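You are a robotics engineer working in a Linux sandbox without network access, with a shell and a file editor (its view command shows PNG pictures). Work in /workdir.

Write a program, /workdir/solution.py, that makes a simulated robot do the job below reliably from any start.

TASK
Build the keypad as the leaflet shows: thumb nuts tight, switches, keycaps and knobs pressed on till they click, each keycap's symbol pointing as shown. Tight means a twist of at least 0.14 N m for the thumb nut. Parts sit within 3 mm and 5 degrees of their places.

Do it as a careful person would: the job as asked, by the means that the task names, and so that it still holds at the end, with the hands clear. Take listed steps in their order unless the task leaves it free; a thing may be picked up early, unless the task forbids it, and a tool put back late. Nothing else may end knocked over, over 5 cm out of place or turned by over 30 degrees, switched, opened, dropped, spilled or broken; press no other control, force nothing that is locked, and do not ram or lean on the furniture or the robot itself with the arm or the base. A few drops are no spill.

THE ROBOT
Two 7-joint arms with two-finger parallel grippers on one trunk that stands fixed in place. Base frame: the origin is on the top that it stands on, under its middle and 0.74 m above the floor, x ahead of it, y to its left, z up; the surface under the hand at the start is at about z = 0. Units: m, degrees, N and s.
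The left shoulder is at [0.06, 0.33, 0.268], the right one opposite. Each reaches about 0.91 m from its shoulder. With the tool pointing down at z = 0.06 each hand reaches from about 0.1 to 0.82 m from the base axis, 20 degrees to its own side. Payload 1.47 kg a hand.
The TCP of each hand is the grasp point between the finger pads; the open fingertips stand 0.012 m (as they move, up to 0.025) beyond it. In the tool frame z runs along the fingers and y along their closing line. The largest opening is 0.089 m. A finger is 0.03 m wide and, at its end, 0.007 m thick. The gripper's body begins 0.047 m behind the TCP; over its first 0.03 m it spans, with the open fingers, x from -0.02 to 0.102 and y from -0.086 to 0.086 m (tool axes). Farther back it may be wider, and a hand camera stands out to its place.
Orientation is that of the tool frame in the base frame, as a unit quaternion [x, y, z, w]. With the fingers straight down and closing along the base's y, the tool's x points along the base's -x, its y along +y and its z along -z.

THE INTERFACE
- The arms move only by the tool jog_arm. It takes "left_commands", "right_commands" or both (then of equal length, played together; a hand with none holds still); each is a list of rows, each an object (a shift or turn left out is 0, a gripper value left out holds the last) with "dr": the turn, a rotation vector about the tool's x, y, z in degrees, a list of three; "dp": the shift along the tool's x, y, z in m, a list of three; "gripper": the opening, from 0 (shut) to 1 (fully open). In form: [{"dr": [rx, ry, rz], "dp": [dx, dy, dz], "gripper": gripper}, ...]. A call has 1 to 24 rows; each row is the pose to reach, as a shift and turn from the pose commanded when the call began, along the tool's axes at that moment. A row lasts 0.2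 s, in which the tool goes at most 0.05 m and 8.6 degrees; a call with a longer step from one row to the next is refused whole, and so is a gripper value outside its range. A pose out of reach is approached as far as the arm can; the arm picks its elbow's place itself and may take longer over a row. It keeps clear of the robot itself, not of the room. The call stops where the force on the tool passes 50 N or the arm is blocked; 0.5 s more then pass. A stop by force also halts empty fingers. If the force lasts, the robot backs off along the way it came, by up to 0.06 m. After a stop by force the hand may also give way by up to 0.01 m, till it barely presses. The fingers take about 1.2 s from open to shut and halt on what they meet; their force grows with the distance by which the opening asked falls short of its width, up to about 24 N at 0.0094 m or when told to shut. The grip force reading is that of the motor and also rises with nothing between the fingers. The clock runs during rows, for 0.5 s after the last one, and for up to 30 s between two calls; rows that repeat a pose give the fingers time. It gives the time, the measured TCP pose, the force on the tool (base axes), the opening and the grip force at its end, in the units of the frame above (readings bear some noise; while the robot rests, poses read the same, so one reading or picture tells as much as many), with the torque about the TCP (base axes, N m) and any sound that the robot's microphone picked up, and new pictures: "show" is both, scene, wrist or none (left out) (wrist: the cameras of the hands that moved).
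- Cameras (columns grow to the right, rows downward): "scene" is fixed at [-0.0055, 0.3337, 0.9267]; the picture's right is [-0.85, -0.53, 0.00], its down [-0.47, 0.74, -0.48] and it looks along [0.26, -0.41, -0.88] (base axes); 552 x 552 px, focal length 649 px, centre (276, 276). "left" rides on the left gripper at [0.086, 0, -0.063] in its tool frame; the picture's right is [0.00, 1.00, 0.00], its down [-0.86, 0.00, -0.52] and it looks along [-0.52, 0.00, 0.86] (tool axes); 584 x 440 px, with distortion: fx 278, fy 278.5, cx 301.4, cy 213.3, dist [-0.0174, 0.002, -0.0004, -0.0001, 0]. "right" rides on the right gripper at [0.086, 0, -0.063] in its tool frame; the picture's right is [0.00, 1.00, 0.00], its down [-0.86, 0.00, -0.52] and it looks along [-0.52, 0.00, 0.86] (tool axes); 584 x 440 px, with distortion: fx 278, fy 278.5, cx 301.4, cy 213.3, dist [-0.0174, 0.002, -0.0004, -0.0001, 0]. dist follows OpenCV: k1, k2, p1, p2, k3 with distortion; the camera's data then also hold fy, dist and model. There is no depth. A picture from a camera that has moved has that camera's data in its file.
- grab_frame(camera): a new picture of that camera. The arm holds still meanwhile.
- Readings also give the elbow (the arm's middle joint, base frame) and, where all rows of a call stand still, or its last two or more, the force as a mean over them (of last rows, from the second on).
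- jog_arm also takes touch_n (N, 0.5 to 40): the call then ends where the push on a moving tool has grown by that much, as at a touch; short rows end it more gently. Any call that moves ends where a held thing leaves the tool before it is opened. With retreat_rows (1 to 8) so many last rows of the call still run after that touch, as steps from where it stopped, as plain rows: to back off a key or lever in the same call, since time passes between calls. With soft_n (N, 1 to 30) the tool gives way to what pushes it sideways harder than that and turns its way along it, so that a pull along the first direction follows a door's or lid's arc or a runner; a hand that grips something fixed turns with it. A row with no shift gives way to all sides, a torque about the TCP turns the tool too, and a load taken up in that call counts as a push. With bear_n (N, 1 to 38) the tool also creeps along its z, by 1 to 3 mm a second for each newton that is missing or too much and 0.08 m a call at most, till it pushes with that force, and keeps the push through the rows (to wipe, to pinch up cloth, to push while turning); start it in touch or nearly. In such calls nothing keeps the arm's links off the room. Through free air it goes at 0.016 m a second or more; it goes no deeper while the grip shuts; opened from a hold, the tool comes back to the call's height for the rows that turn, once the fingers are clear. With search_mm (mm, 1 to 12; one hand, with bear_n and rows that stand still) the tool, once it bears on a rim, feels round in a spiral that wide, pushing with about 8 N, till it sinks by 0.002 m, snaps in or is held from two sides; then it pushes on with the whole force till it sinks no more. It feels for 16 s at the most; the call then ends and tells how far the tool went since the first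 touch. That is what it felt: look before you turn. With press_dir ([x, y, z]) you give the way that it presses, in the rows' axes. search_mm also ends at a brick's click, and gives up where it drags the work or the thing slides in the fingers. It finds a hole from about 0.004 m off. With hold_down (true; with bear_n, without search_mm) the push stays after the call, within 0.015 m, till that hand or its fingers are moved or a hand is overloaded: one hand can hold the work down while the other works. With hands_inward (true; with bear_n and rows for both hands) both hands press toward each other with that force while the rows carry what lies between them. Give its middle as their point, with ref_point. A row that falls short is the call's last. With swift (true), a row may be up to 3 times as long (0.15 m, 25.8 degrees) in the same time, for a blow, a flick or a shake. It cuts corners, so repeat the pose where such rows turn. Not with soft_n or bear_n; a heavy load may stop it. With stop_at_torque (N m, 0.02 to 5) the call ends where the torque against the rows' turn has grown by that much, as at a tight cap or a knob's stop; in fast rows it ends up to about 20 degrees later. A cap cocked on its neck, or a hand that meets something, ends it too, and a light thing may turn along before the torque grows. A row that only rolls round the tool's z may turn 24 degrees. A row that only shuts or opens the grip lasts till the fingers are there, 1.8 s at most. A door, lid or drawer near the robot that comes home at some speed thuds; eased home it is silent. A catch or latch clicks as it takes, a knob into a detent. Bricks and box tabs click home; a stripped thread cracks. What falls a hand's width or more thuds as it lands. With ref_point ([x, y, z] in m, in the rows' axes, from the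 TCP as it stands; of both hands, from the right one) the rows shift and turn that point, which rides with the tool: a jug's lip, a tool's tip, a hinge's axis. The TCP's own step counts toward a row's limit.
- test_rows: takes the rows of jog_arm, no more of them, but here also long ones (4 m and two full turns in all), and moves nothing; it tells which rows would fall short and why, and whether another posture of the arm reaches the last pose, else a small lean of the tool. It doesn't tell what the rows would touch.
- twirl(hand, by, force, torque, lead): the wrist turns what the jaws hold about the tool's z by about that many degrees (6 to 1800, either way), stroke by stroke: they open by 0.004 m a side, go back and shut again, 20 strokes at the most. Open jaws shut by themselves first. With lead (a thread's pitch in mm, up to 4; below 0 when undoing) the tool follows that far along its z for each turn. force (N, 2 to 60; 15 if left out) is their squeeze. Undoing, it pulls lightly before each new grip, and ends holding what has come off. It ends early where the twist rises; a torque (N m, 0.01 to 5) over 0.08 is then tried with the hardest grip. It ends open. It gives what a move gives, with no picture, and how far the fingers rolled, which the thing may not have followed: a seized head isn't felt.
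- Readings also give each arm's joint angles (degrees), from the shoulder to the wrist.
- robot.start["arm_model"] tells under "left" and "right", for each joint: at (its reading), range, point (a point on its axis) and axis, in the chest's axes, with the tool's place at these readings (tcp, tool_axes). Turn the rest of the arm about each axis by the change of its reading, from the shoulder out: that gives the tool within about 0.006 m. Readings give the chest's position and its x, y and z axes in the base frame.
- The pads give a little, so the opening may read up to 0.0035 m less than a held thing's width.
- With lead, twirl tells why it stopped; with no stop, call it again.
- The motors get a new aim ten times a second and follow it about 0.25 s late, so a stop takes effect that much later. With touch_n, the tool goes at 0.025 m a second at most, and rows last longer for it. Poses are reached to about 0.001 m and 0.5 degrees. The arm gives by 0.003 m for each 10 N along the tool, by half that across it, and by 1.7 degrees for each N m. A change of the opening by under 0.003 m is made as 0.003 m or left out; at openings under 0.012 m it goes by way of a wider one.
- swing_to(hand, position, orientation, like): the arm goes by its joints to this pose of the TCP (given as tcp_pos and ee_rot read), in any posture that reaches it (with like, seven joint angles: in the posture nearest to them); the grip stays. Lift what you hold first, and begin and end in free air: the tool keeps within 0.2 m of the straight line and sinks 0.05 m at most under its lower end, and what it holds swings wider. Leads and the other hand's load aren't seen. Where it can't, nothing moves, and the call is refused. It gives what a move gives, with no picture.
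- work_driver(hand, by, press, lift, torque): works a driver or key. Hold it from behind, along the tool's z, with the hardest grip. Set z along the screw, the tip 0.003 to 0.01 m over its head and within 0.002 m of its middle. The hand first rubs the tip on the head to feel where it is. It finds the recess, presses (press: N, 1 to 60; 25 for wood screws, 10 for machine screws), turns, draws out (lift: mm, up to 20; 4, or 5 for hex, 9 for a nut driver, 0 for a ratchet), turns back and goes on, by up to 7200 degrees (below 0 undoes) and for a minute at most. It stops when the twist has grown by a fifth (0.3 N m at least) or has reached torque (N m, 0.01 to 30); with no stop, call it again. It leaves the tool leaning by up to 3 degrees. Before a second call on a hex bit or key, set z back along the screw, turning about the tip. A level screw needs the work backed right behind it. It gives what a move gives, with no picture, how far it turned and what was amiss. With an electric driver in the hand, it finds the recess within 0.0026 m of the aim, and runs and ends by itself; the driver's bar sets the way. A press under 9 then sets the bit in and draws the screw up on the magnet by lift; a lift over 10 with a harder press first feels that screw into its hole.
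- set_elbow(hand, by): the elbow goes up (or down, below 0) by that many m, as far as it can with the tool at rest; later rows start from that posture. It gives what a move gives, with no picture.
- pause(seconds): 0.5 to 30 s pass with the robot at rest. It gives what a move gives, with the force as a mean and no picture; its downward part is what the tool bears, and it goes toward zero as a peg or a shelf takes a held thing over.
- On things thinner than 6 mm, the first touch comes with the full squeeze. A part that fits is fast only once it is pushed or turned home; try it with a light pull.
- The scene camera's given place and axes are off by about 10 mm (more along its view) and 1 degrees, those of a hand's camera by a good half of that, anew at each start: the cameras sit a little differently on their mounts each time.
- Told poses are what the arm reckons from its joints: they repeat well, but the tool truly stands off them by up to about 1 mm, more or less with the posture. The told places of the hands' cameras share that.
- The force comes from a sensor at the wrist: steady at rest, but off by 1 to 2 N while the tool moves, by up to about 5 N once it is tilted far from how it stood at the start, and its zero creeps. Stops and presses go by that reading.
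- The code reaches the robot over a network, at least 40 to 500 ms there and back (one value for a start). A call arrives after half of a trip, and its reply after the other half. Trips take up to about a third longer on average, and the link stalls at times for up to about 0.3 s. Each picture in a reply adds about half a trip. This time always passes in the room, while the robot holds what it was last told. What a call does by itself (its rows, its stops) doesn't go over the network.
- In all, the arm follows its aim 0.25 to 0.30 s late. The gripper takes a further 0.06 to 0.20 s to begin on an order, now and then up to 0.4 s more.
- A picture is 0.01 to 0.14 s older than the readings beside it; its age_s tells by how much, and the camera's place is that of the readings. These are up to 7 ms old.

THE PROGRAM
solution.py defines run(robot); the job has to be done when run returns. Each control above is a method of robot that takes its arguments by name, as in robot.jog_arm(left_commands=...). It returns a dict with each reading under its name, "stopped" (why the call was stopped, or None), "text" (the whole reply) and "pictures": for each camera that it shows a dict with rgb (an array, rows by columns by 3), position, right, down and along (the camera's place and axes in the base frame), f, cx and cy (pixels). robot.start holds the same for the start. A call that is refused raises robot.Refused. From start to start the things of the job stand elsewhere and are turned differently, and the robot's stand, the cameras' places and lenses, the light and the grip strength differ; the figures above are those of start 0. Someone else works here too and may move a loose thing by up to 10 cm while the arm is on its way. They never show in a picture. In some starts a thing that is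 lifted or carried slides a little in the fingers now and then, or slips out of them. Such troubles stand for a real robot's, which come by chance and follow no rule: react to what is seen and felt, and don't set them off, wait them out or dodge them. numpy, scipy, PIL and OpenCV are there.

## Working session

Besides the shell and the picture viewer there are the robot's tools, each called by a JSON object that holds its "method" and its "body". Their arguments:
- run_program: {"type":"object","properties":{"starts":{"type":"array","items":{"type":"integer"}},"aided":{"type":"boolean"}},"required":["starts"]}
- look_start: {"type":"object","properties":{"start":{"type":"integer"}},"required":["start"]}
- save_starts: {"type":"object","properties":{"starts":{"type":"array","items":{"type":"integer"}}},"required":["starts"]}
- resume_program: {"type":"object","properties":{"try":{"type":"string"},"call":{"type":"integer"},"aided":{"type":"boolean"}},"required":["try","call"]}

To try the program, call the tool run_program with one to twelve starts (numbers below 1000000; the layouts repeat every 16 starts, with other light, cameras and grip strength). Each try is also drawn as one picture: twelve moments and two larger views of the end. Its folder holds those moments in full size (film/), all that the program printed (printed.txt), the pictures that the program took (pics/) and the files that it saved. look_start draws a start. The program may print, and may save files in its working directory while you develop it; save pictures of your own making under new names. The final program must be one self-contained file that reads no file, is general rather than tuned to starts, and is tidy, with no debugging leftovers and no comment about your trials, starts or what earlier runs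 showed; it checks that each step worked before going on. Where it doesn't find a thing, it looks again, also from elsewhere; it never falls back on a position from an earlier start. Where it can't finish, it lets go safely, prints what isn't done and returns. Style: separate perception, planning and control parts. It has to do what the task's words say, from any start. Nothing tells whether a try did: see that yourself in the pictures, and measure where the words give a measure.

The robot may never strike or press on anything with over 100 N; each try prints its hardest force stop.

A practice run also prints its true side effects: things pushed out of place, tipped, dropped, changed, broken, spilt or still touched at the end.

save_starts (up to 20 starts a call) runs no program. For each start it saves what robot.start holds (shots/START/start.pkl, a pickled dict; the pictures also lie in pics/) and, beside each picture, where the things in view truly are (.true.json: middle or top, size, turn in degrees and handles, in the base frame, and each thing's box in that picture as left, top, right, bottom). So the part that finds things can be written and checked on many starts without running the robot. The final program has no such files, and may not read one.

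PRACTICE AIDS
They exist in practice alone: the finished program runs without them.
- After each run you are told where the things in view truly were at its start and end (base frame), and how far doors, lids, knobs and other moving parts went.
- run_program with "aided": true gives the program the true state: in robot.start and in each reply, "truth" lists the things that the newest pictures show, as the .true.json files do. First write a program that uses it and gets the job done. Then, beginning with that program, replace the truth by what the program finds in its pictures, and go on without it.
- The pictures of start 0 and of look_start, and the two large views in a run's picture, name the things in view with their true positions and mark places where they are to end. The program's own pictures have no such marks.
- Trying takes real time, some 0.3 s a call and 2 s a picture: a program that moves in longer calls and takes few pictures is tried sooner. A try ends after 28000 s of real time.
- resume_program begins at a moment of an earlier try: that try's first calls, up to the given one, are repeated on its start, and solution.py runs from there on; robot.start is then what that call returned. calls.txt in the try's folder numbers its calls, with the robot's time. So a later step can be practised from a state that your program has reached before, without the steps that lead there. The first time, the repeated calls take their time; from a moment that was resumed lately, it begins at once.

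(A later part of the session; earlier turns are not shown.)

```bash
cd /workdir && ls && wc -l src/*.py exp/dev.py && cat exp/mk.sh
```

```text
__pycache__
exp
pics
runs
shots
solution.py
src
start0
v
   192 src/a_geometry.py
   224 src/b_models.py
   259 src/c_views.py
   300 src/d_detection.py
   215 src/d_room.py
   303 src/e_planning.py
   166 src/f_control.py
   414 src/g_job.py
    98 exp/dev.py
  2171 total
#!/bin/bash
# mk.sh ["python lines"]: development build; mk.sh final: the plain program
cd /workdir
if [ "$1" = final ]; then cat src/[a-g]_*.py > solution.py; else cat src/[a-g]_*.py exp/dev.py > solution.py; for l in "$@"; do if [ -f "$l" ]; then cat "$l"; else echo "$l"; fi >> solution.py; done; fi
python3 -m py_compile solution.py && python3 -m pyflakes solution.py 2>/dev/null | head
```

```bash
cd /workdir && cat src/a_geometry.py src/b_models.py
```

```text
"""Builds the six-key shortcut keypad with a two-armed robot.

The file has five parts: geometry and part models, perception, planning,
control, and the job that ties them together. Lengths are in metres and angles
in degrees; part models are written in millimetres. Poses are 4 x 4 matrices.
"""

import functools
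import itertools
import re
from dataclasses import dataclass, replace

import cv2
import numpy as np
from scipy.spatial.transform import Rotation

MM = 0.001
HANDS = ("left", "right")


# ==========================================================================
# Geometry
# ==========================================================================

def make_pose(rotation=np.eye(3), position=(0, 0, 0)):
    pose = np.eye(4)
    pose[:3, :3], pose[:3, 3] = rotation, position
    return pose


def shift(x=0.0, y=0.0, z=0.0):
    return make_pose(position=(x, y, z))


def turn(axis, degrees):
    return make_pose(Rotation.from_euler(axis, degrees, degrees=True).as_matrix())


def flat_pose(x, y, z, yaw):
    return shift(x, y, z) @ turn("z", yaw)


def invert(pose):
    return make_pose(pose[:3, :3].T, -pose[:3, :3].T @ pose[:3, 3])


def transform(pose, points):
    return np.asarray(points) @ pose[:3, :3].T + pose[:3, 3]


def small_pose(vector):
    """The pose given by a shift and a rotation vector in radians."""
    return make_pose(Rotation.from_rotvec(vector[3:]).as_matrix(), vector[:3])


def rotation_vector(pose):
    return Rotation.from_matrix(pose[:3, :3]).as_rotvec(degrees=True)


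def yaw_of(pose):
    return np.degrees(np.arctan2(pose[1, 0], pose[0, 0]))


def tilt_of(pose):
    return np.degrees(np.arccos(min(1.0, abs(pose[2, 2]))))


def wrap(angle, period=360.0):
    return (angle + period / 2) % period - period / 2


def gap(pose, other):
    """The horizontal distance between two poses."""
    return np.linalg.norm(pose[:2, 3] - other[:2, 3])


def unit(vectors):
    return vectors / np.maximum(np.linalg.norm(vectors, axis=-1, keepdims=True), 1e-12)


def rectangle(half_x, half_y, x=0.0, y=0.0):
    return np.array([(1, -1), (1, 1), (-1, 1), (-1, -1)]) * (half_x, half_y) + (x, y)


def circle(radius, x=0.0, y=0.0, corners=24):
    angles = np.arange(corners) * 2 * np.pi / corners
    return radius * np.stack([np.cos(angles), np.sin(angles)], 1) + (x, y)


def cross(arm_x, half_y, half_x, arm_y):
    """The outline of two crossed bars, one along x and one along y."""
    half = [(arm_x, -half_y), (arm_x, half_y), (half_x, half_y), (half_x, arm_y),
            (-half_x, arm_y), (-half_x, half_y)]
    return np.concatenate([half, np.negative(half)])


def lift_ring(outline, z):
    return np.column_stack([outline, np.full(len(outline), z)]) * MM


class Solid:
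    """A convex body between two outlines that run counter-clockwise."""

    def __init__(self, low, z_low, high, z_high):
        self.low, self.high = lift_ring(low, z_low), lift_ring(high, z_high)
        self.sides = unit(np.cross(np.roll(self.low, -1, 0) - self.low, self.high - self.low))
        self.normals = np.vstack([self.sides, (0, 0, -1), (0, 0, 1)])
        self.offsets = np.r_[np.sum(self.sides * self.low, 1), -z_low * MM, z_high * MM]
        self.corners = np.vstack([self.low, self.high])

    def depth(self, points):
        """How far the points lie inside (below 0: about how far outside)."""
        return np.min(self.offsets - points @ self.normals.T, axis=-1)

    def hides(self, points, eye, margin):
        near = points @ self.normals.T - self.offsets - margin
        far = eye @ self.normals.T - self.offsets - margin
        crossing = near / np.where(near == far, 1e-12, near - far)
        enter = np.where(near > 0, np.where(far < 0, crossing, 2.0), 0.0).max(1)
        leave = np.where((far > 0) & (near <= 0), crossing, 1.0).min(1)
        return enter < leave


class Shape:
    """A part as solids and as sample points on the edges that a camera can see."""

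    def __init__(self, spacing):
        self.spacing = spacing * MM
        self.solids = []
        self.edges = np.zeros((0, 16))

    def line(self, start, end, face_a, face_b, weight=1.0, outline_only=False, ridge=False):
        length = np.linalg.norm(end - start)
        count = max(1, int(length / self.spacing))
        along = (np.arange(count)[:, None] + 0.5) / count
        common = np.r_[(end - start) / length, face_a, face_b, length / count, weight,
                       outline_only, ridge]
        rows = np.hstack([start + along * (end - start), np.tile(common, (count, 1))])
        self.edges = np.vstack([self.edges, rows])

    def mark(self, outline, z, up=1, **style):
        """An outline on a level face."""
        ring = lift_ring(outline, z)
        for start, end in zip(ring, np.roll(ring, -1, 0)):
            self.line(start, end, (0, 0, up), (0, 0, up), **style)

    def body(self, low, z_low, z_high, high=None, foot=0.5, top=1.0, sides=1.0):
        """A solid; foot, top and sides weigh its lower, upper and rising edges."""
        solid = Solid(low, z_low, low if high is None else high, z_high)
        self.solids.append(solid)
        count = len(low)
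        for i, normal in enumerate(solid.sides):
            j = (i + 1) % count
            if foot:
                self.line(solid.low[i], solid.low[j], normal, (0, 0, -1), foot)
            if top:
                self.line(solid.high[i], solid.high[j], normal, (0, 0, 1), top)
            if sides:
                self.line(solid.low[j], solid.high[j], normal, solid.sides[j], sides,
                          outline_only=count > 4)

    def facing(self, eye):
        """The edge samples that the part itself doesn't hide from an eye in its frame."""
        rays = eye - self.edges[:, :3]
        sees_a = np.sum(rays * self.edges[:, 6:9], 1) > 0
        sees_b = np.sum(rays * self.edges[:, 9:12], 1) > 0
        edges = self.edges[np.where(self.edges[:, 14] > 0, sees_a ^ sees_b, sees_a | sees_b)]
        for solid in self.solids:
            edges = edges[~solid.hides(edges[:, :3], eye, -0.05 * MM)]
        return edges

    def add(self, other, pose):
        """Takes in another shape that stands upright at a pose in this one's frame."""
        edges = other.edges.copy()
        edges[:, :3] = transform(pose, edges[:, :3])
        edges[:, 3:12] = (edges[:, 3:12].reshape(-1, 3, 3) @ pose[:3, :3].T).reshape(-1, 9)
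        self.edges = np.vstack([self.edges, edges])
        for solid in other.solids:
            low, high = (transform(pose, ring) / MM for ring in (solid.low, solid.high))
            self.solids.append(Solid(low[:, :2], low[0, 2], high[:, :2], high[0, 2]))

    @property
    def corners(self):
        return np.vstack([solid.corners for solid in self.solids])

    @property
    def size(self):
        return np.ptp(self.corners, axis=0)

    @property
    def middle(self):
        return shift(z=self.size[2] / 2)


# ==========================================================================
# Models of the parts and of the hand
# ==========================================================================
# Each part's frame lies under its middle. The keypad's x runs to the right
# (toward the knobs) and its y to the back (away from the orange stripe).

CASE_TOP, BOARD_TOP, PLATE_FOOT, PLATE_TOP = 20, 22, 24, 27
STUD_TOP, STEM_TOP, SHAFT_TOP = 35, 37, 39
STUDS = ((-84, 0), (84, 0))
SHAFTS = ((44, 16), (44, -16))
KEYS = tuple((x, y) for y in (18, -18) for x in (-52, -24, 4))

# The symbols, each drawn pointing as the leaflet's view from above shows it.
ARROW = np.array([(-4.5, -1.4), (0.2, -1.4), (0.2, -3.9), (5.2, 0), (0.2, 3.9), (0.2, 1.4),
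                  (-4.5, 1.4)])
SYMBOLS = {
    "red": -ARROW,
    "green": ARROW,
    "yellow": np.array([(0, -4.8), (2.5, 0), (2.5, 4.5), (-2.5, 4.5), (-2.5, 0)]),
    "white": np.array([(-3.0, -4.2), (4.8, 0), (-3.0, 4.2)]),
    "blue": ARROW[:, ::-1] * (-1, 1),
    "purple": np.array([(-3.0, -4.9), (-0.9, -4.9), (-0.9, -0.4), (5.2, 2.1), (-3.0, 4.9)]),
}
CAP_COLOURS = tuple(SYMBOLS)


def case_shape():
    shape = Shape(2)
    shape.body(rectangle(98, 31), 0.5, CASE_TOP, foot=0.3, sides=0.5)
    shape.mark(cross(40.5, 13.5, 11.9, 25.9), CASE_TOP)
    for x, y in STUDS:
        shape.body(circle(2.5, x, y, 16), CASE_TOP, 33.7, foot=0, top=0.3)
    return shape


def add_encoders(shape, z):
    for x, y in SHAFTS:
        shape.body(rectangle(5.5, 5.5, x, y), z + 2, z + 7.1, foot=0, top=0.5, sides=0)
        shape.body(circle(3, x, y, 16), z + 7.1, z + 18.2, foot=0, top=0.3, sides=0.5)


def board_shape():
    shape = Shape(2)
    shape.body(rectangle(94.9, 28.95), 0, 2, foot=0, sides=0, top=0.6)
    add_encoders(shape, 0)
    for x, y in KEYS:
        shape.mark(rectangle(7, 7, x, y), 2, ridge=True)
    for x, y in STUDS:
        shape.mark(circle(3, x, y, 12), 2)
    for x, y in itertools.product((-70, -10, 68), (-24, 24)):
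        shape.mark(circle(2.5, x, y, 12), 4)
    shape.mark(rectangle(5.1, 5.1, 24, 0), 2.4)
    return shape


def plate_shape():
    shape = Shape(2)
    shape.body(rectangle(95.05, 29.05), 0, 3, foot=0, sides=0)
    for x, y in KEYS + SHAFTS:
        shape.mark(rectangle(7, 7, x, y), 3)
    for x, y in STUDS:
        shape.mark(circle(2.8, x, y, 12), 3)
    return shape


def weight_shape():
    shape = Shape(2)
    shape.body(rectangle(39.9, 12.95), 0.5, 8.3)
    return shape


def round_shape(profile, bore):
    """A turned part, by its radii and heights from the foot up."""
    shape = Shape(1)
    for (r_low, z_low), (r_high, z_high) in zip(profile, profile[1:]):
        shape.body(circle(r_low), z_low, z_high, circle(r_high), foot=float(z_low == 0))
    shape.mark(circle(bore, corners=12), 0, up=-1)
    return shape


def switch_shape():
    shape = Shape(1)
    shape.body(rectangle(5.8, 5.8), 0, 1.6, rectangle(6.9, 6.9), top=0.3)
    shape.body(rectangle(6.9, 6.9), 1.6, 5, foot=0, top=0)
    shape.body(rectangle(7.8, 7.8), 5, 5.6, foot=0.3, top=0.3, sides=0)
    shape.body(rectangle(7.2, 7.2), 5.6, 11.1, rectangle(6.5, 6.5), foot=0)
    shape.body(circle(2, corners=4), 11.1, 15, foot=0, top=0, sides=0.5)
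    shape.mark(cross(2, 0.7, 0.7, 2), 15)
    return shape


def cap_shape(symbol=None):
    shape = Shape(1)
    shape.body(rectangle(8.9, 8.9), 0.2, 4, top=0.1)
    shape.body(rectangle(8.9, 8.9), 4, 10.6, rectangle(7.55, 7.55), foot=0)
    shape.mark(rectangle(3.3, 3.3), 0.2, up=-1)
    if symbol is not None:
        shape.mark(symbol, 11)
    return shape


SHAPES = {"case": case_shape(), "board": board_shape(), "plate": plate_shape(),
          "weight": weight_shape(), "switch": switch_shape(), "cap": cap_shape(),
          "nut": round_shape(((6.95, 0), (6.95, 2), (10.9, 3), (10.9, 12), (9.9, 13)), 3.4),
          "knob": round_shape(((9.9, 0), (9.9, 14), (8.9, 15)), 4.2)}
SHAPES.update({colour: cap_shape(symbol) for colour, symbol in SYMBOLS.items()})

LARGE = ("case", "weight", "board", "plate")
SMALL = ("nut", "switch", "knob") + CAP_COLOURS
ROUND = ("nut", "knob")
WIDE = ("case", "board", "plate")
COUNTS = {kind: 1 for kind in LARGE + CAP_COLOURS} | {"nut": 2, "switch": 6, "knob": 2}
RESTING_TILTS = {"nut": (0, 35, 90, 180), "knob": (0, 35, 90, 180),
                 "switch": (0, 30, 74, 102, 144), "cap": (0, 30, 90, 102, 180)}


@dataclass(frozen=True)
class Site:
    """A part's place on the keypad. Its foot would meet a rim at the height rim; below the
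    height entered it has found its way in, and at z it is home."""
    kind: str
    x: float
    y: float
    rim: float
    entered: float
    z: float

    @property
    def seat(self):
        return shift(self.x * MM, self.y * MM, self.z * MM)

    @property
    def release(self):
        """Where the fingers let go; they can't follow the weight to the floor of its pocket."""
        return shift(z=(self.entered - self.z) * MM * (self.kind == "weight")) @ self.seat


WEIGHT_SITE = Site("weight", 0, 0, CASE_TOP, 18, 11)
BOARD_SITE = Site("board", 0, 0, STUD_TOP, 22, CASE_TOP)
PLATE_SITE = Site("plate", 0, 0, SHAFT_TOP, 26, PLATE_FOOT)
NUT_SITES = [Site("nut", x, y, STUD_TOP, 32.7, PLATE_TOP) for x, y in STUDS]
CLICK_SITES = (
    [Site("switch", x, y, PLATE_TOP, 24.3, BOARD_TOP) for x, y in KEYS]
    + [Site(colour, x, y, STEM_TOP, 36, 33.5) for colour, (x, y) in zip(CAP_COLOURS, KEYS)]
    + [Site("knob", x, y, SHAFT_TOP, 37.8, 29.5) for x, y in SHAFTS])
SITES = [WEIGHT_SITE, BOARD_SITE, PLATE_SITE] + NUT_SITES + CLICK_SITES

# Where the fingers close on a large part: x, y, height of the tips, yaw, width, a cost, and
# whether the part can be fitted in that grip. On a small part: height of the tips, width.
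LARGE_HOLDS = {
    "case": [(x, 0, 5, yaw, 62, abs(x) / 25, False) for x in (0, 25, -25) for yaw in (0, 180)],
    "weight": [(x, 0, 4, yaw, 26, abs(x) / 25, abs(x) < 20)
               for x in (0, 15, -15, 30, -30) for yaw in (0, 180)],
    "board": [(44, 0, 8, yaw, 38, 0, yaw == 0) for yaw in (0, 180)]
    + [(x, y, 8.5, yaw, 6, 1.5, False) for x, y in SHAFTS for yaw in (90, 270)],
    "plate": [(x, 0, -1.5, yaw, 58, abs(x) / 25, True) for x in (0, 20, -20) for yaw in (0, 180)],
}
SMALL_HOLDS = {"nut": (3.5, 21.8), "knob": (4, 19.8), "switch": (6.5, 14.2), "cap": (2, 17.8)}

# Colours against the grey mat: log(red / green), log(blue / green), log(brightness).
BRASS, BLACK = (0.29, -1.0, -0.1), (0.04, -0.02, -0.65)
TINTS = {"mat": (0, 0, 0), "wood": (0.2, -0.49, 0), "case": (-0.17, 0.29, -0.46),
         "board": (-0.7, -0.49, -0.42), "plate": (0.04, -0.07, 0.32), "weight": BRASS,
         "nut": BRASS, "switch": BLACK, "knob": BLACK, "red": (1.05, -0.11, -0.25),
         "green": (-0.78, -0.63, -0.25), "yellow": (0.17, -1.25, 0.05),
         "white": (0.03, -0.05, 0.6), "blue": (-0.4, 0.68, -0.05), "purple": (0.48, 0.74, 0)}

FULL_OPENING = 0.089
CAMERA_MOUNT = make_pose(
    np.array([(0, 1, 0), (-0.8559, 0, -0.5171), (-0.5171, 0, 0.8559)]).T, (0.086, 0, -0.063))


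def tip_reach(opening):
    """How far the fingertips stand beyond the TCP; they swing on links of 55 mm."""
    return -0.0298 + np.sqrt(0.055 ** 2 - (opening / 2 - 0.009) ** 2)


def finger_solids(opening):
    """The fingers and their links in the tool frame."""
    tip, pad = tip_reach(opening) / MM, opening / 2 / MM
    solids = []
    for side in (1, -1):
        solids.append(Solid(rectangle(16, 7, 0, side * (pad + 7)), tip - 42,
                            rectangle(16, 4, 0, side * (pad + 4)), tip - 1.5))
        solids.append(Solid(rectangle(19, 28, 0, side * (pad + 28)), tip - 80,
                            rectangle(19, 9, 0, side * (pad + 11)), tip - 37))
    return solids


@functools.lru_cache(maxsize=256)
def hand_points(opening):
    """Points all over the hand, close together at the fingertips, in the tool frame."""
    def slab(z, xs, ys):
        return np.array([(x, side * y, z) for x in xs for y in ys for side in (1, -1)])

    tip, pad = tip_reach(opening) / MM, opening / 2 / MM
    across = np.linspace(-15, 15, 9)
    slabs = [slab(tip - back, across, np.linspace(pad, pad + thick, 3))
             for back, thick in ((0, 7), (7, 8), (16, 9), (28, 12))]
    slabs.append(slab(tip - 45, across[::4], np.linspace(pad, pad + 26, 3)))
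    for z in (-47, -77):
        slabs.append(slab(z, (-20, 0, 20), np.linspace(0, max(pad + 42, 52), 5)))
        slabs.append(slab(z, np.linspace(40, 102, 5), (8, 26, 45)))
    for z, radius in ((-100, 42), (-150, 42), (-200, 55), (-270, 55)):
        slabs.append(np.column_stack([circle(radius, corners=12), np.full(12, z)]))
    return np.vstack(slabs) * MM


def finger_outline():
    """The outline of the open fingers as the hand's camera sees it, in the tool frame."""
    lines = np.array([
        [(-14.07, 44.32, 6.19), (-14.23, 44.39, -23.51)],
        [(10.45, 44.24, 10.18), (-7.90, 44.28, 10.20)],
        [(15.72, 52.35, 9.57), (15.35, 47.96, 10.17)],
        [(16.72, 50.86, -2.56), (16.75, 50.80, 8.03)],
        [(8.49, 58.06, -27.43), (9.02, 57.54, -6.60)],
        [(14.13, 57.16, -28.97), (14.28, 53.45, -28.15)]]) * MM
    shape = Shape(1)
    for start, end in lines:
        shape.line(start, end, (0, 0, -1), (0, 0, -1))
        shape.line(end * (1, -1, 1), start * (1, -1, 1), (0, 0, -1), (0, 0, -1))
    return shape
```

```bash
cd /workdir && cat src/c_views.py
```

```text
# ==========================================================================
# Perception: pictures, and fitting models to their edges
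# ==========================================================================

def sample(image, pixels, interpolation=cv2.INTER_LINEAR):
    """The image's values at pixels of any array shape."""
    flat = pixels.reshape(-1, 2).astype(np.float32)
    padded = np.resize(flat, (-(-len(flat) // 1024) * 1024, 2)) if len(flat) else np.zeros((1024, 2))
    values = cv2.remap(image, padded.reshape(-1, 1024, 2).astype(np.float32), None, interpolation)
    return values.reshape(len(padded), -1)[:len(flat)].reshape(pixels.shape[:-1] + image.shape[2:])


def gradients(image, blur):
    smooth = cv2.GaussianBlur(image, (0, 0), blur)
    return cv2.Scharr(smooth, -1, 1, 0, scale=1 / 32), cv2.Scharr(smooth, -1, 0, 1, scale=1 / 32)


def direction_field(gx, gy, floor):
    """Edge directions as doubled-angle vectors whose length saturates at 1."""
    xx, yy, xy = (np.mean(a * b, axis=2) for a, b in ((gx, gx), (gy, gy), (gx, gy)))
    return np.dstack([xx - yy, 2 * xy]) / (xx + yy + floor ** 2)[..., None]


class Lens:
    """What is known of one hand's camera."""

    def __init__(self):
        self.mount = CAMERA_MOUNT.copy()
        self.grey = np.array([0.0, 0.0, np.log(100)])


class View:
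    """One picture of a hand's camera, with the pose of the tool that took it."""

    EDGE_FLOOR = 2.5

    def __init__(self, picture, lens, tool, opening):
        self.picture, self.lens, self.tool, self.opening = picture, lens, tool, opening
        self.rgb = picture["rgb"].astype(np.float32)
        self.size = np.array(self.rgb.shape[1::-1])
        self.focal = np.array([picture["f"], picture.get("fy", picture["f"])])
        self.centre = np.array([picture["cx"], picture["cy"]])
        self.distortion = np.array(picture.get("dist", np.zeros(5)), float)
        self.lifted = 255 * (self.rgb / 255) ** 0.8
        self.gx, self.gy = gradients(self.lifted, 0.6)
        self.blockers = [(solid, tool) for solid in finger_solids(opening)]
        self.fields, self.tints = {}, None

    @property
    def camera(self):
        return self.tool @ self.lens.mount

    @property
    def eye(self):
        return self.camera[:3, 3]

    def to_pixels(self, local):
        """Pixels of points that are given in the camera's frame."""
        x, y = (local[..., i] / np.maximum(local[..., 2], 1e-4) for i in (0, 1))
        k1, k2, p1, p2, k3 = self.distortion[:5]
        r2 = np.minimum(x * x + y * y, 4.0)
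        radial = 1 + r2 * (k1 + r2 * (k2 + r2 * k3))
        inside = r2 < 4.0
        bent = np.stack([x * radial + inside * (2 * p1 * x * y + p2 * (r2 + 2 * x * x)),
                         y * radial + inside * (p1 * (r2 + 2 * y * y) + 2 * p2 * x * y)], -1)
        return bent * self.focal + self.centre

    def project(self, points):
        return self.to_pixels(transform(invert(self.camera), points))

    def rays(self, pixels):
        matrix = np.array([(self.focal[0], 0, self.centre[0]), (0, self.focal[1], self.centre[1]),
                           (0, 0, 1)])
        flat = cv2.undistortPoints(np.reshape(pixels, (-1, 1, 2)).astype(float), matrix,
                                   self.distortion)[:, 0]
        return unit(np.column_stack([flat, np.ones(len(flat))]) @ self.camera[:3, :3].T)

    def hide_behind(self, shape, pose):
        self.blockers += [(solid, pose) for solid in shape.solids]

    def sees(self, points, blockers=(), margin=0.8 * MM):
        """Which points lie in the picture and aren't hidden."""
        pixels = self.project(points)
        seen = np.all((pixels > 4) & (pixels < self.size - 5), axis=1)
        for solid, pose in itertools.chain(self.blockers, blockers):
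            back = invert(pose)
            seen[seen] = ~solid.hides(transform(back, points[seen]), transform(back, self.eye),
                                      margin)
        return seen

    def clear_pixels(self, blockers=()):
        """A mask of the pixels that neither the hand nor the blockers cover."""
        mask = np.zeros(self.rgb.shape[:2], np.float32)
        mask[3:-30, 3:-3] = 1
        for solid, pose in itertools.chain(self.blockers, blockers):
            local = transform(invert(self.camera) @ pose, solid.corners)
            if local[:, 2].min() > 5 * MM:
                cv2.fillConvexPoly(mask, cv2.convexHull(self.to_pixels(local).astype(np.int32)), 0)
        return cv2.erode(mask, np.ones((3, 3)))

    def edge_field(self, blur):
        if blur not in self.fields:
            field = direction_field(self.gx, self.gy, self.EDGE_FLOOR)
            self.fields[blur] = cv2.GaussianBlur(field, (0, 0), blur)
        return self.fields[blur]


class Outline:
    """The edges of a shape at a pose, as one view should show them."""

    def __init__(self, view, shape, pose, blockers=()):
        edges = shape.facing(transform(invert(pose), view.eye))
        edges = edges[view.sees(transform(pose, edges[:, :3]), blockers)]
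        self.view, self.local = view, edges[:, :3]
        self.points = transform(pose, self.local)
        self.pixels = view.project(self.points)
        step = view.project(self.points + 1e-4 * edges[:, 3:6] @ pose[:3, :3].T) - self.pixels
        self.tangents = unit(step)
        self.normals = self.tangents[:, ::-1] * (1, -1)
        length = np.linalg.norm(step, axis=1) * edges[:, 12] / 1e-4
        self.weights = edges[:, 13] * np.minimum(length / 2, 1)
        self.ridge = edges[:, 15] > 0

    def measure(self, reach):
        """The way from each sample to the picture's nearest edge, and that edge's clarity."""
        steps = np.arange(-reach - 1.5, reach + 1.6, 0.5)
        line = self.pixels[:, None] + steps[None, :, None] * self.normals[:, None]
        pixels = np.stack([line + side * self.tangents[:, None] for side in (-0.7, 0.7)])
        gx, gy = (sample(g, pixels, cv2.INTER_CUBIC).mean(0) for g in (self.view.gx, self.view.gy))
        across = gx * self.normals[:, None, :1] + gy * self.normals[:, None, 1:]
        along = gx * self.tangents[:, None, :1] + gy * self.tangents[:, None, 1:]
        light = across.mean(2)
        strength = np.where(self.ridge[:, None], np.maximum(light[:, :-4] - light[:, 4:], 0),
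                            np.sqrt(np.mean(across ** 2, 2))[:, 2:-2])
        steps = steps[2:-2]
        inner = strength[:, 1:-1]
        peaks = (inner >= strength[:, :-2]) & (inner > strength[:, 2:])
        merit = peaks * inner * np.exp(-0.5 * (steps[1:-1] / (0.6 * reach)) ** 2)
        rows, best = np.arange(len(merit)), merit.argmax(1) + 1
        before, peak, after = (strength[rows, best + i] for i in (-1, 0, 1))
        bend = np.minimum(before - 2 * peak + after, -1e-6)
        offsets = steps[best] + 0.25 * np.clip((before - after) / bend, -1, 1)
        askew = np.mean(along[rows, best + 2] ** 2, 1)
        clarity = (merit.max(1) > 0) * peak ** 2 / (peak ** 2 + 2 * askew + View.EDGE_FLOOR ** 2)
        return offsets, clarity

    def pull(self, reach):
        """Each sample's way to its edge, and its weight in a robust fit."""
        offsets, clarity = self.measure(reach)
        return offsets, self.weights * clarity / (1 + (offsets / (0.3 * reach)) ** 2)

    def slopes(self, pivot):
        """How each sample moves along its normal as the shape shifts or turns about pivot."""
        local = transform(invert(self.view.camera), self.points)
        flat = self.normals * self.view.focal
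        slope = np.column_stack([flat, -np.sum(flat * local[:, :2], 1) / local[:, 2]])
        slope = slope / local[:, 2:] @ self.view.camera[:3, :3].T
        return np.hstack([slope, np.cross(self.points - pivot, slope)])


def play(xy=20.0, z=0.0, tilt=0.0, yaw=20.0):
    """How far a fit may stray from its first guess: millimetres and degrees."""
    return np.maximum(np.r_[xy * MM, xy * MM, z * MM, np.radians([tilt, tilt, yaw])], 1e-7)


def nudge(pose, vector):
    """A pose shifted, and turned about its own origin, along the axes of the room."""
    return make_pose(small_pose(vector)[:3, :3] @ pose[:3, :3], pose[:3, 3] + vector[:3])


def refine(shape, pose, views, freedom, reaches=(4, 3, 2, 1.5, 1.5), blockers=(), guess=None):
    """Moves the pose till the shape's edges lie on those in the views."""
    guess = pose if guess is None else guess
    prior = 0.3 / freedom ** 2
    for reach in reaches:
        strayed = np.r_[pose[:3, 3] - guess[:3, 3],
                        np.radians(rotation_vector(pose @ invert(guess)))]
        normal, pull = np.diag(prior), -prior * strayed
        for view in views:
            outline = Outline(view, shape, pose, blockers)
            offsets, weights = outline.pull(reach)
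            slopes = outline.slopes(pose[:3, 3])
            normal = normal + slopes.T @ (slopes * weights[:, None])
            pull = pull + slopes.T @ (weights * offsets)
        pose = nudge(pose, np.linalg.solve(normal, pull))
    return pose


def support(shape, pose, views, blockers=(), slack=0.9, least=8.0):
    """The share of the shape's visible edges that the views bear out."""
    found = total = 0.0
    for view in views:
        outline = Outline(view, shape, pose, blockers)
        offsets, clarity = outline.measure(slack + 0.6)
        found += np.sum(outline.weights * clarity * (np.abs(offsets) < slack))
        total += np.sum(outline.weights)
    return found / max(total, least)


def search(shape, pose, views, moves, blur=1.0, blockers=(), keep=1):
    """The best of the poses that the moves (shifts in the room) lead to, with their scores."""
    scores, total = np.zeros(len(moves)), 1e-6
    for view in views:
        outline = Outline(view, shape, pose, blockers)
        used = np.flatnonzero(~outline.ridge)
        used = used[::max(1, len(used) // 120)]
        nx, ny = outline.normals[used].T
        wanted = np.stack([nx * nx - ny * ny, 2 * nx * ny], 1) * outline.weights[used, None]
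        pixels = view.project(outline.points[used] + moves[:, None])
        scores += np.sum(sample(view.edge_field(blur), pixels) * wanted, axis=(1, 2))
        total += outline.weights[used].sum()
    return [(scores[i] / total, shift(*moves[i]) @ pose) for i in np.argsort(-scores)[:keep]]


def grid(reach, step, z_reach=0.0):
    """Shifts on a grid, for search(); in millimetres."""
    flat = np.arange(-(reach // step), reach // step + 1) * step
    rising = np.arange(-(z_reach // step), z_reach // step + 1) * step
    return np.array(list(itertools.product(flat, flat, rising))) * MM


def calibrate_on_fingers(views):
    """Finds how a camera sits on its hand from where its pictures show the open fingers."""
    lens = views[0].lens
    lens.mount = CAMERA_MOUNT
    picture = dict(views[0].picture, rgb=np.mean([view.rgb for view in views], 0))
    mean = View(picture, lens, np.eye(4), FULL_OPENING)
    mean.blockers = []
    shape, moves = finger_outline(), grid(20, 2, 20)
    outline = Outline(mean, shape, np.eye(4))
    pixels = mean.project(outline.points[::2] + moves[:, None])
    gx, gy = (sample(g.mean(2), pixels) for g in gradients(mean.lifted, 2.5))
    outward = -gx * outline.normals[::2, 0] - gy * outline.normals[::2, 1]
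    pose = shift(*moves[np.argmax(np.tanh(outward / 6).sum(1))])
    pose = refine(shape, pose, [mean], play(20, 20, 1, 1), (6, 5, 4, 3, 2, 1.5, 1.5, 1.5))
    quality = support(shape, pose, [mean])
    lens.mount = invert(pose) @ CAMERA_MOUNT
    return quality


def calibrate_on_parts(views, fits):
    """Turns a camera's mount about the TCP till its views agree on the fits (shape, pose)."""
    lens, poses = views[0].lens, [pose for _, pose in fits]
    freedom = np.concatenate([play(0, 0, 0.3, 0.3)] + [play(5, 5, 1, 2)] * len(fits))
    for reach in (6, 5, 4, 3, 2, 1.5, 1.5):
        normal, pull = np.diag(0.3 / freedom ** 2), np.zeros(len(freedom))
        for view, i in itertools.product(views, range(len(fits))):
            outline = Outline(view, fits[i][0], poses[i])
            offsets, weights = outline.pull(reach)
            slopes = np.zeros((len(offsets), len(freedom)))
            slopes[:, 3:6] = -outline.slopes(view.tool[:3, 3])[:, 3:] @ view.tool[:3, :3]
            slopes[:, 6 * i + 6:6 * i + 12] = outline.slopes(poses[i][:3, 3])
            normal += slopes.T @ (slopes * weights[:, None])
            pull += slopes.T @ (weights * offsets)
        steps = np.linalg.solve(normal, pull).reshape(-1, 6)
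        lens.mount = small_pose(steps[0]) @ lens.mount
        poses = [nudge(pose, step) for pose, step in zip(poses, steps[1:])]
```

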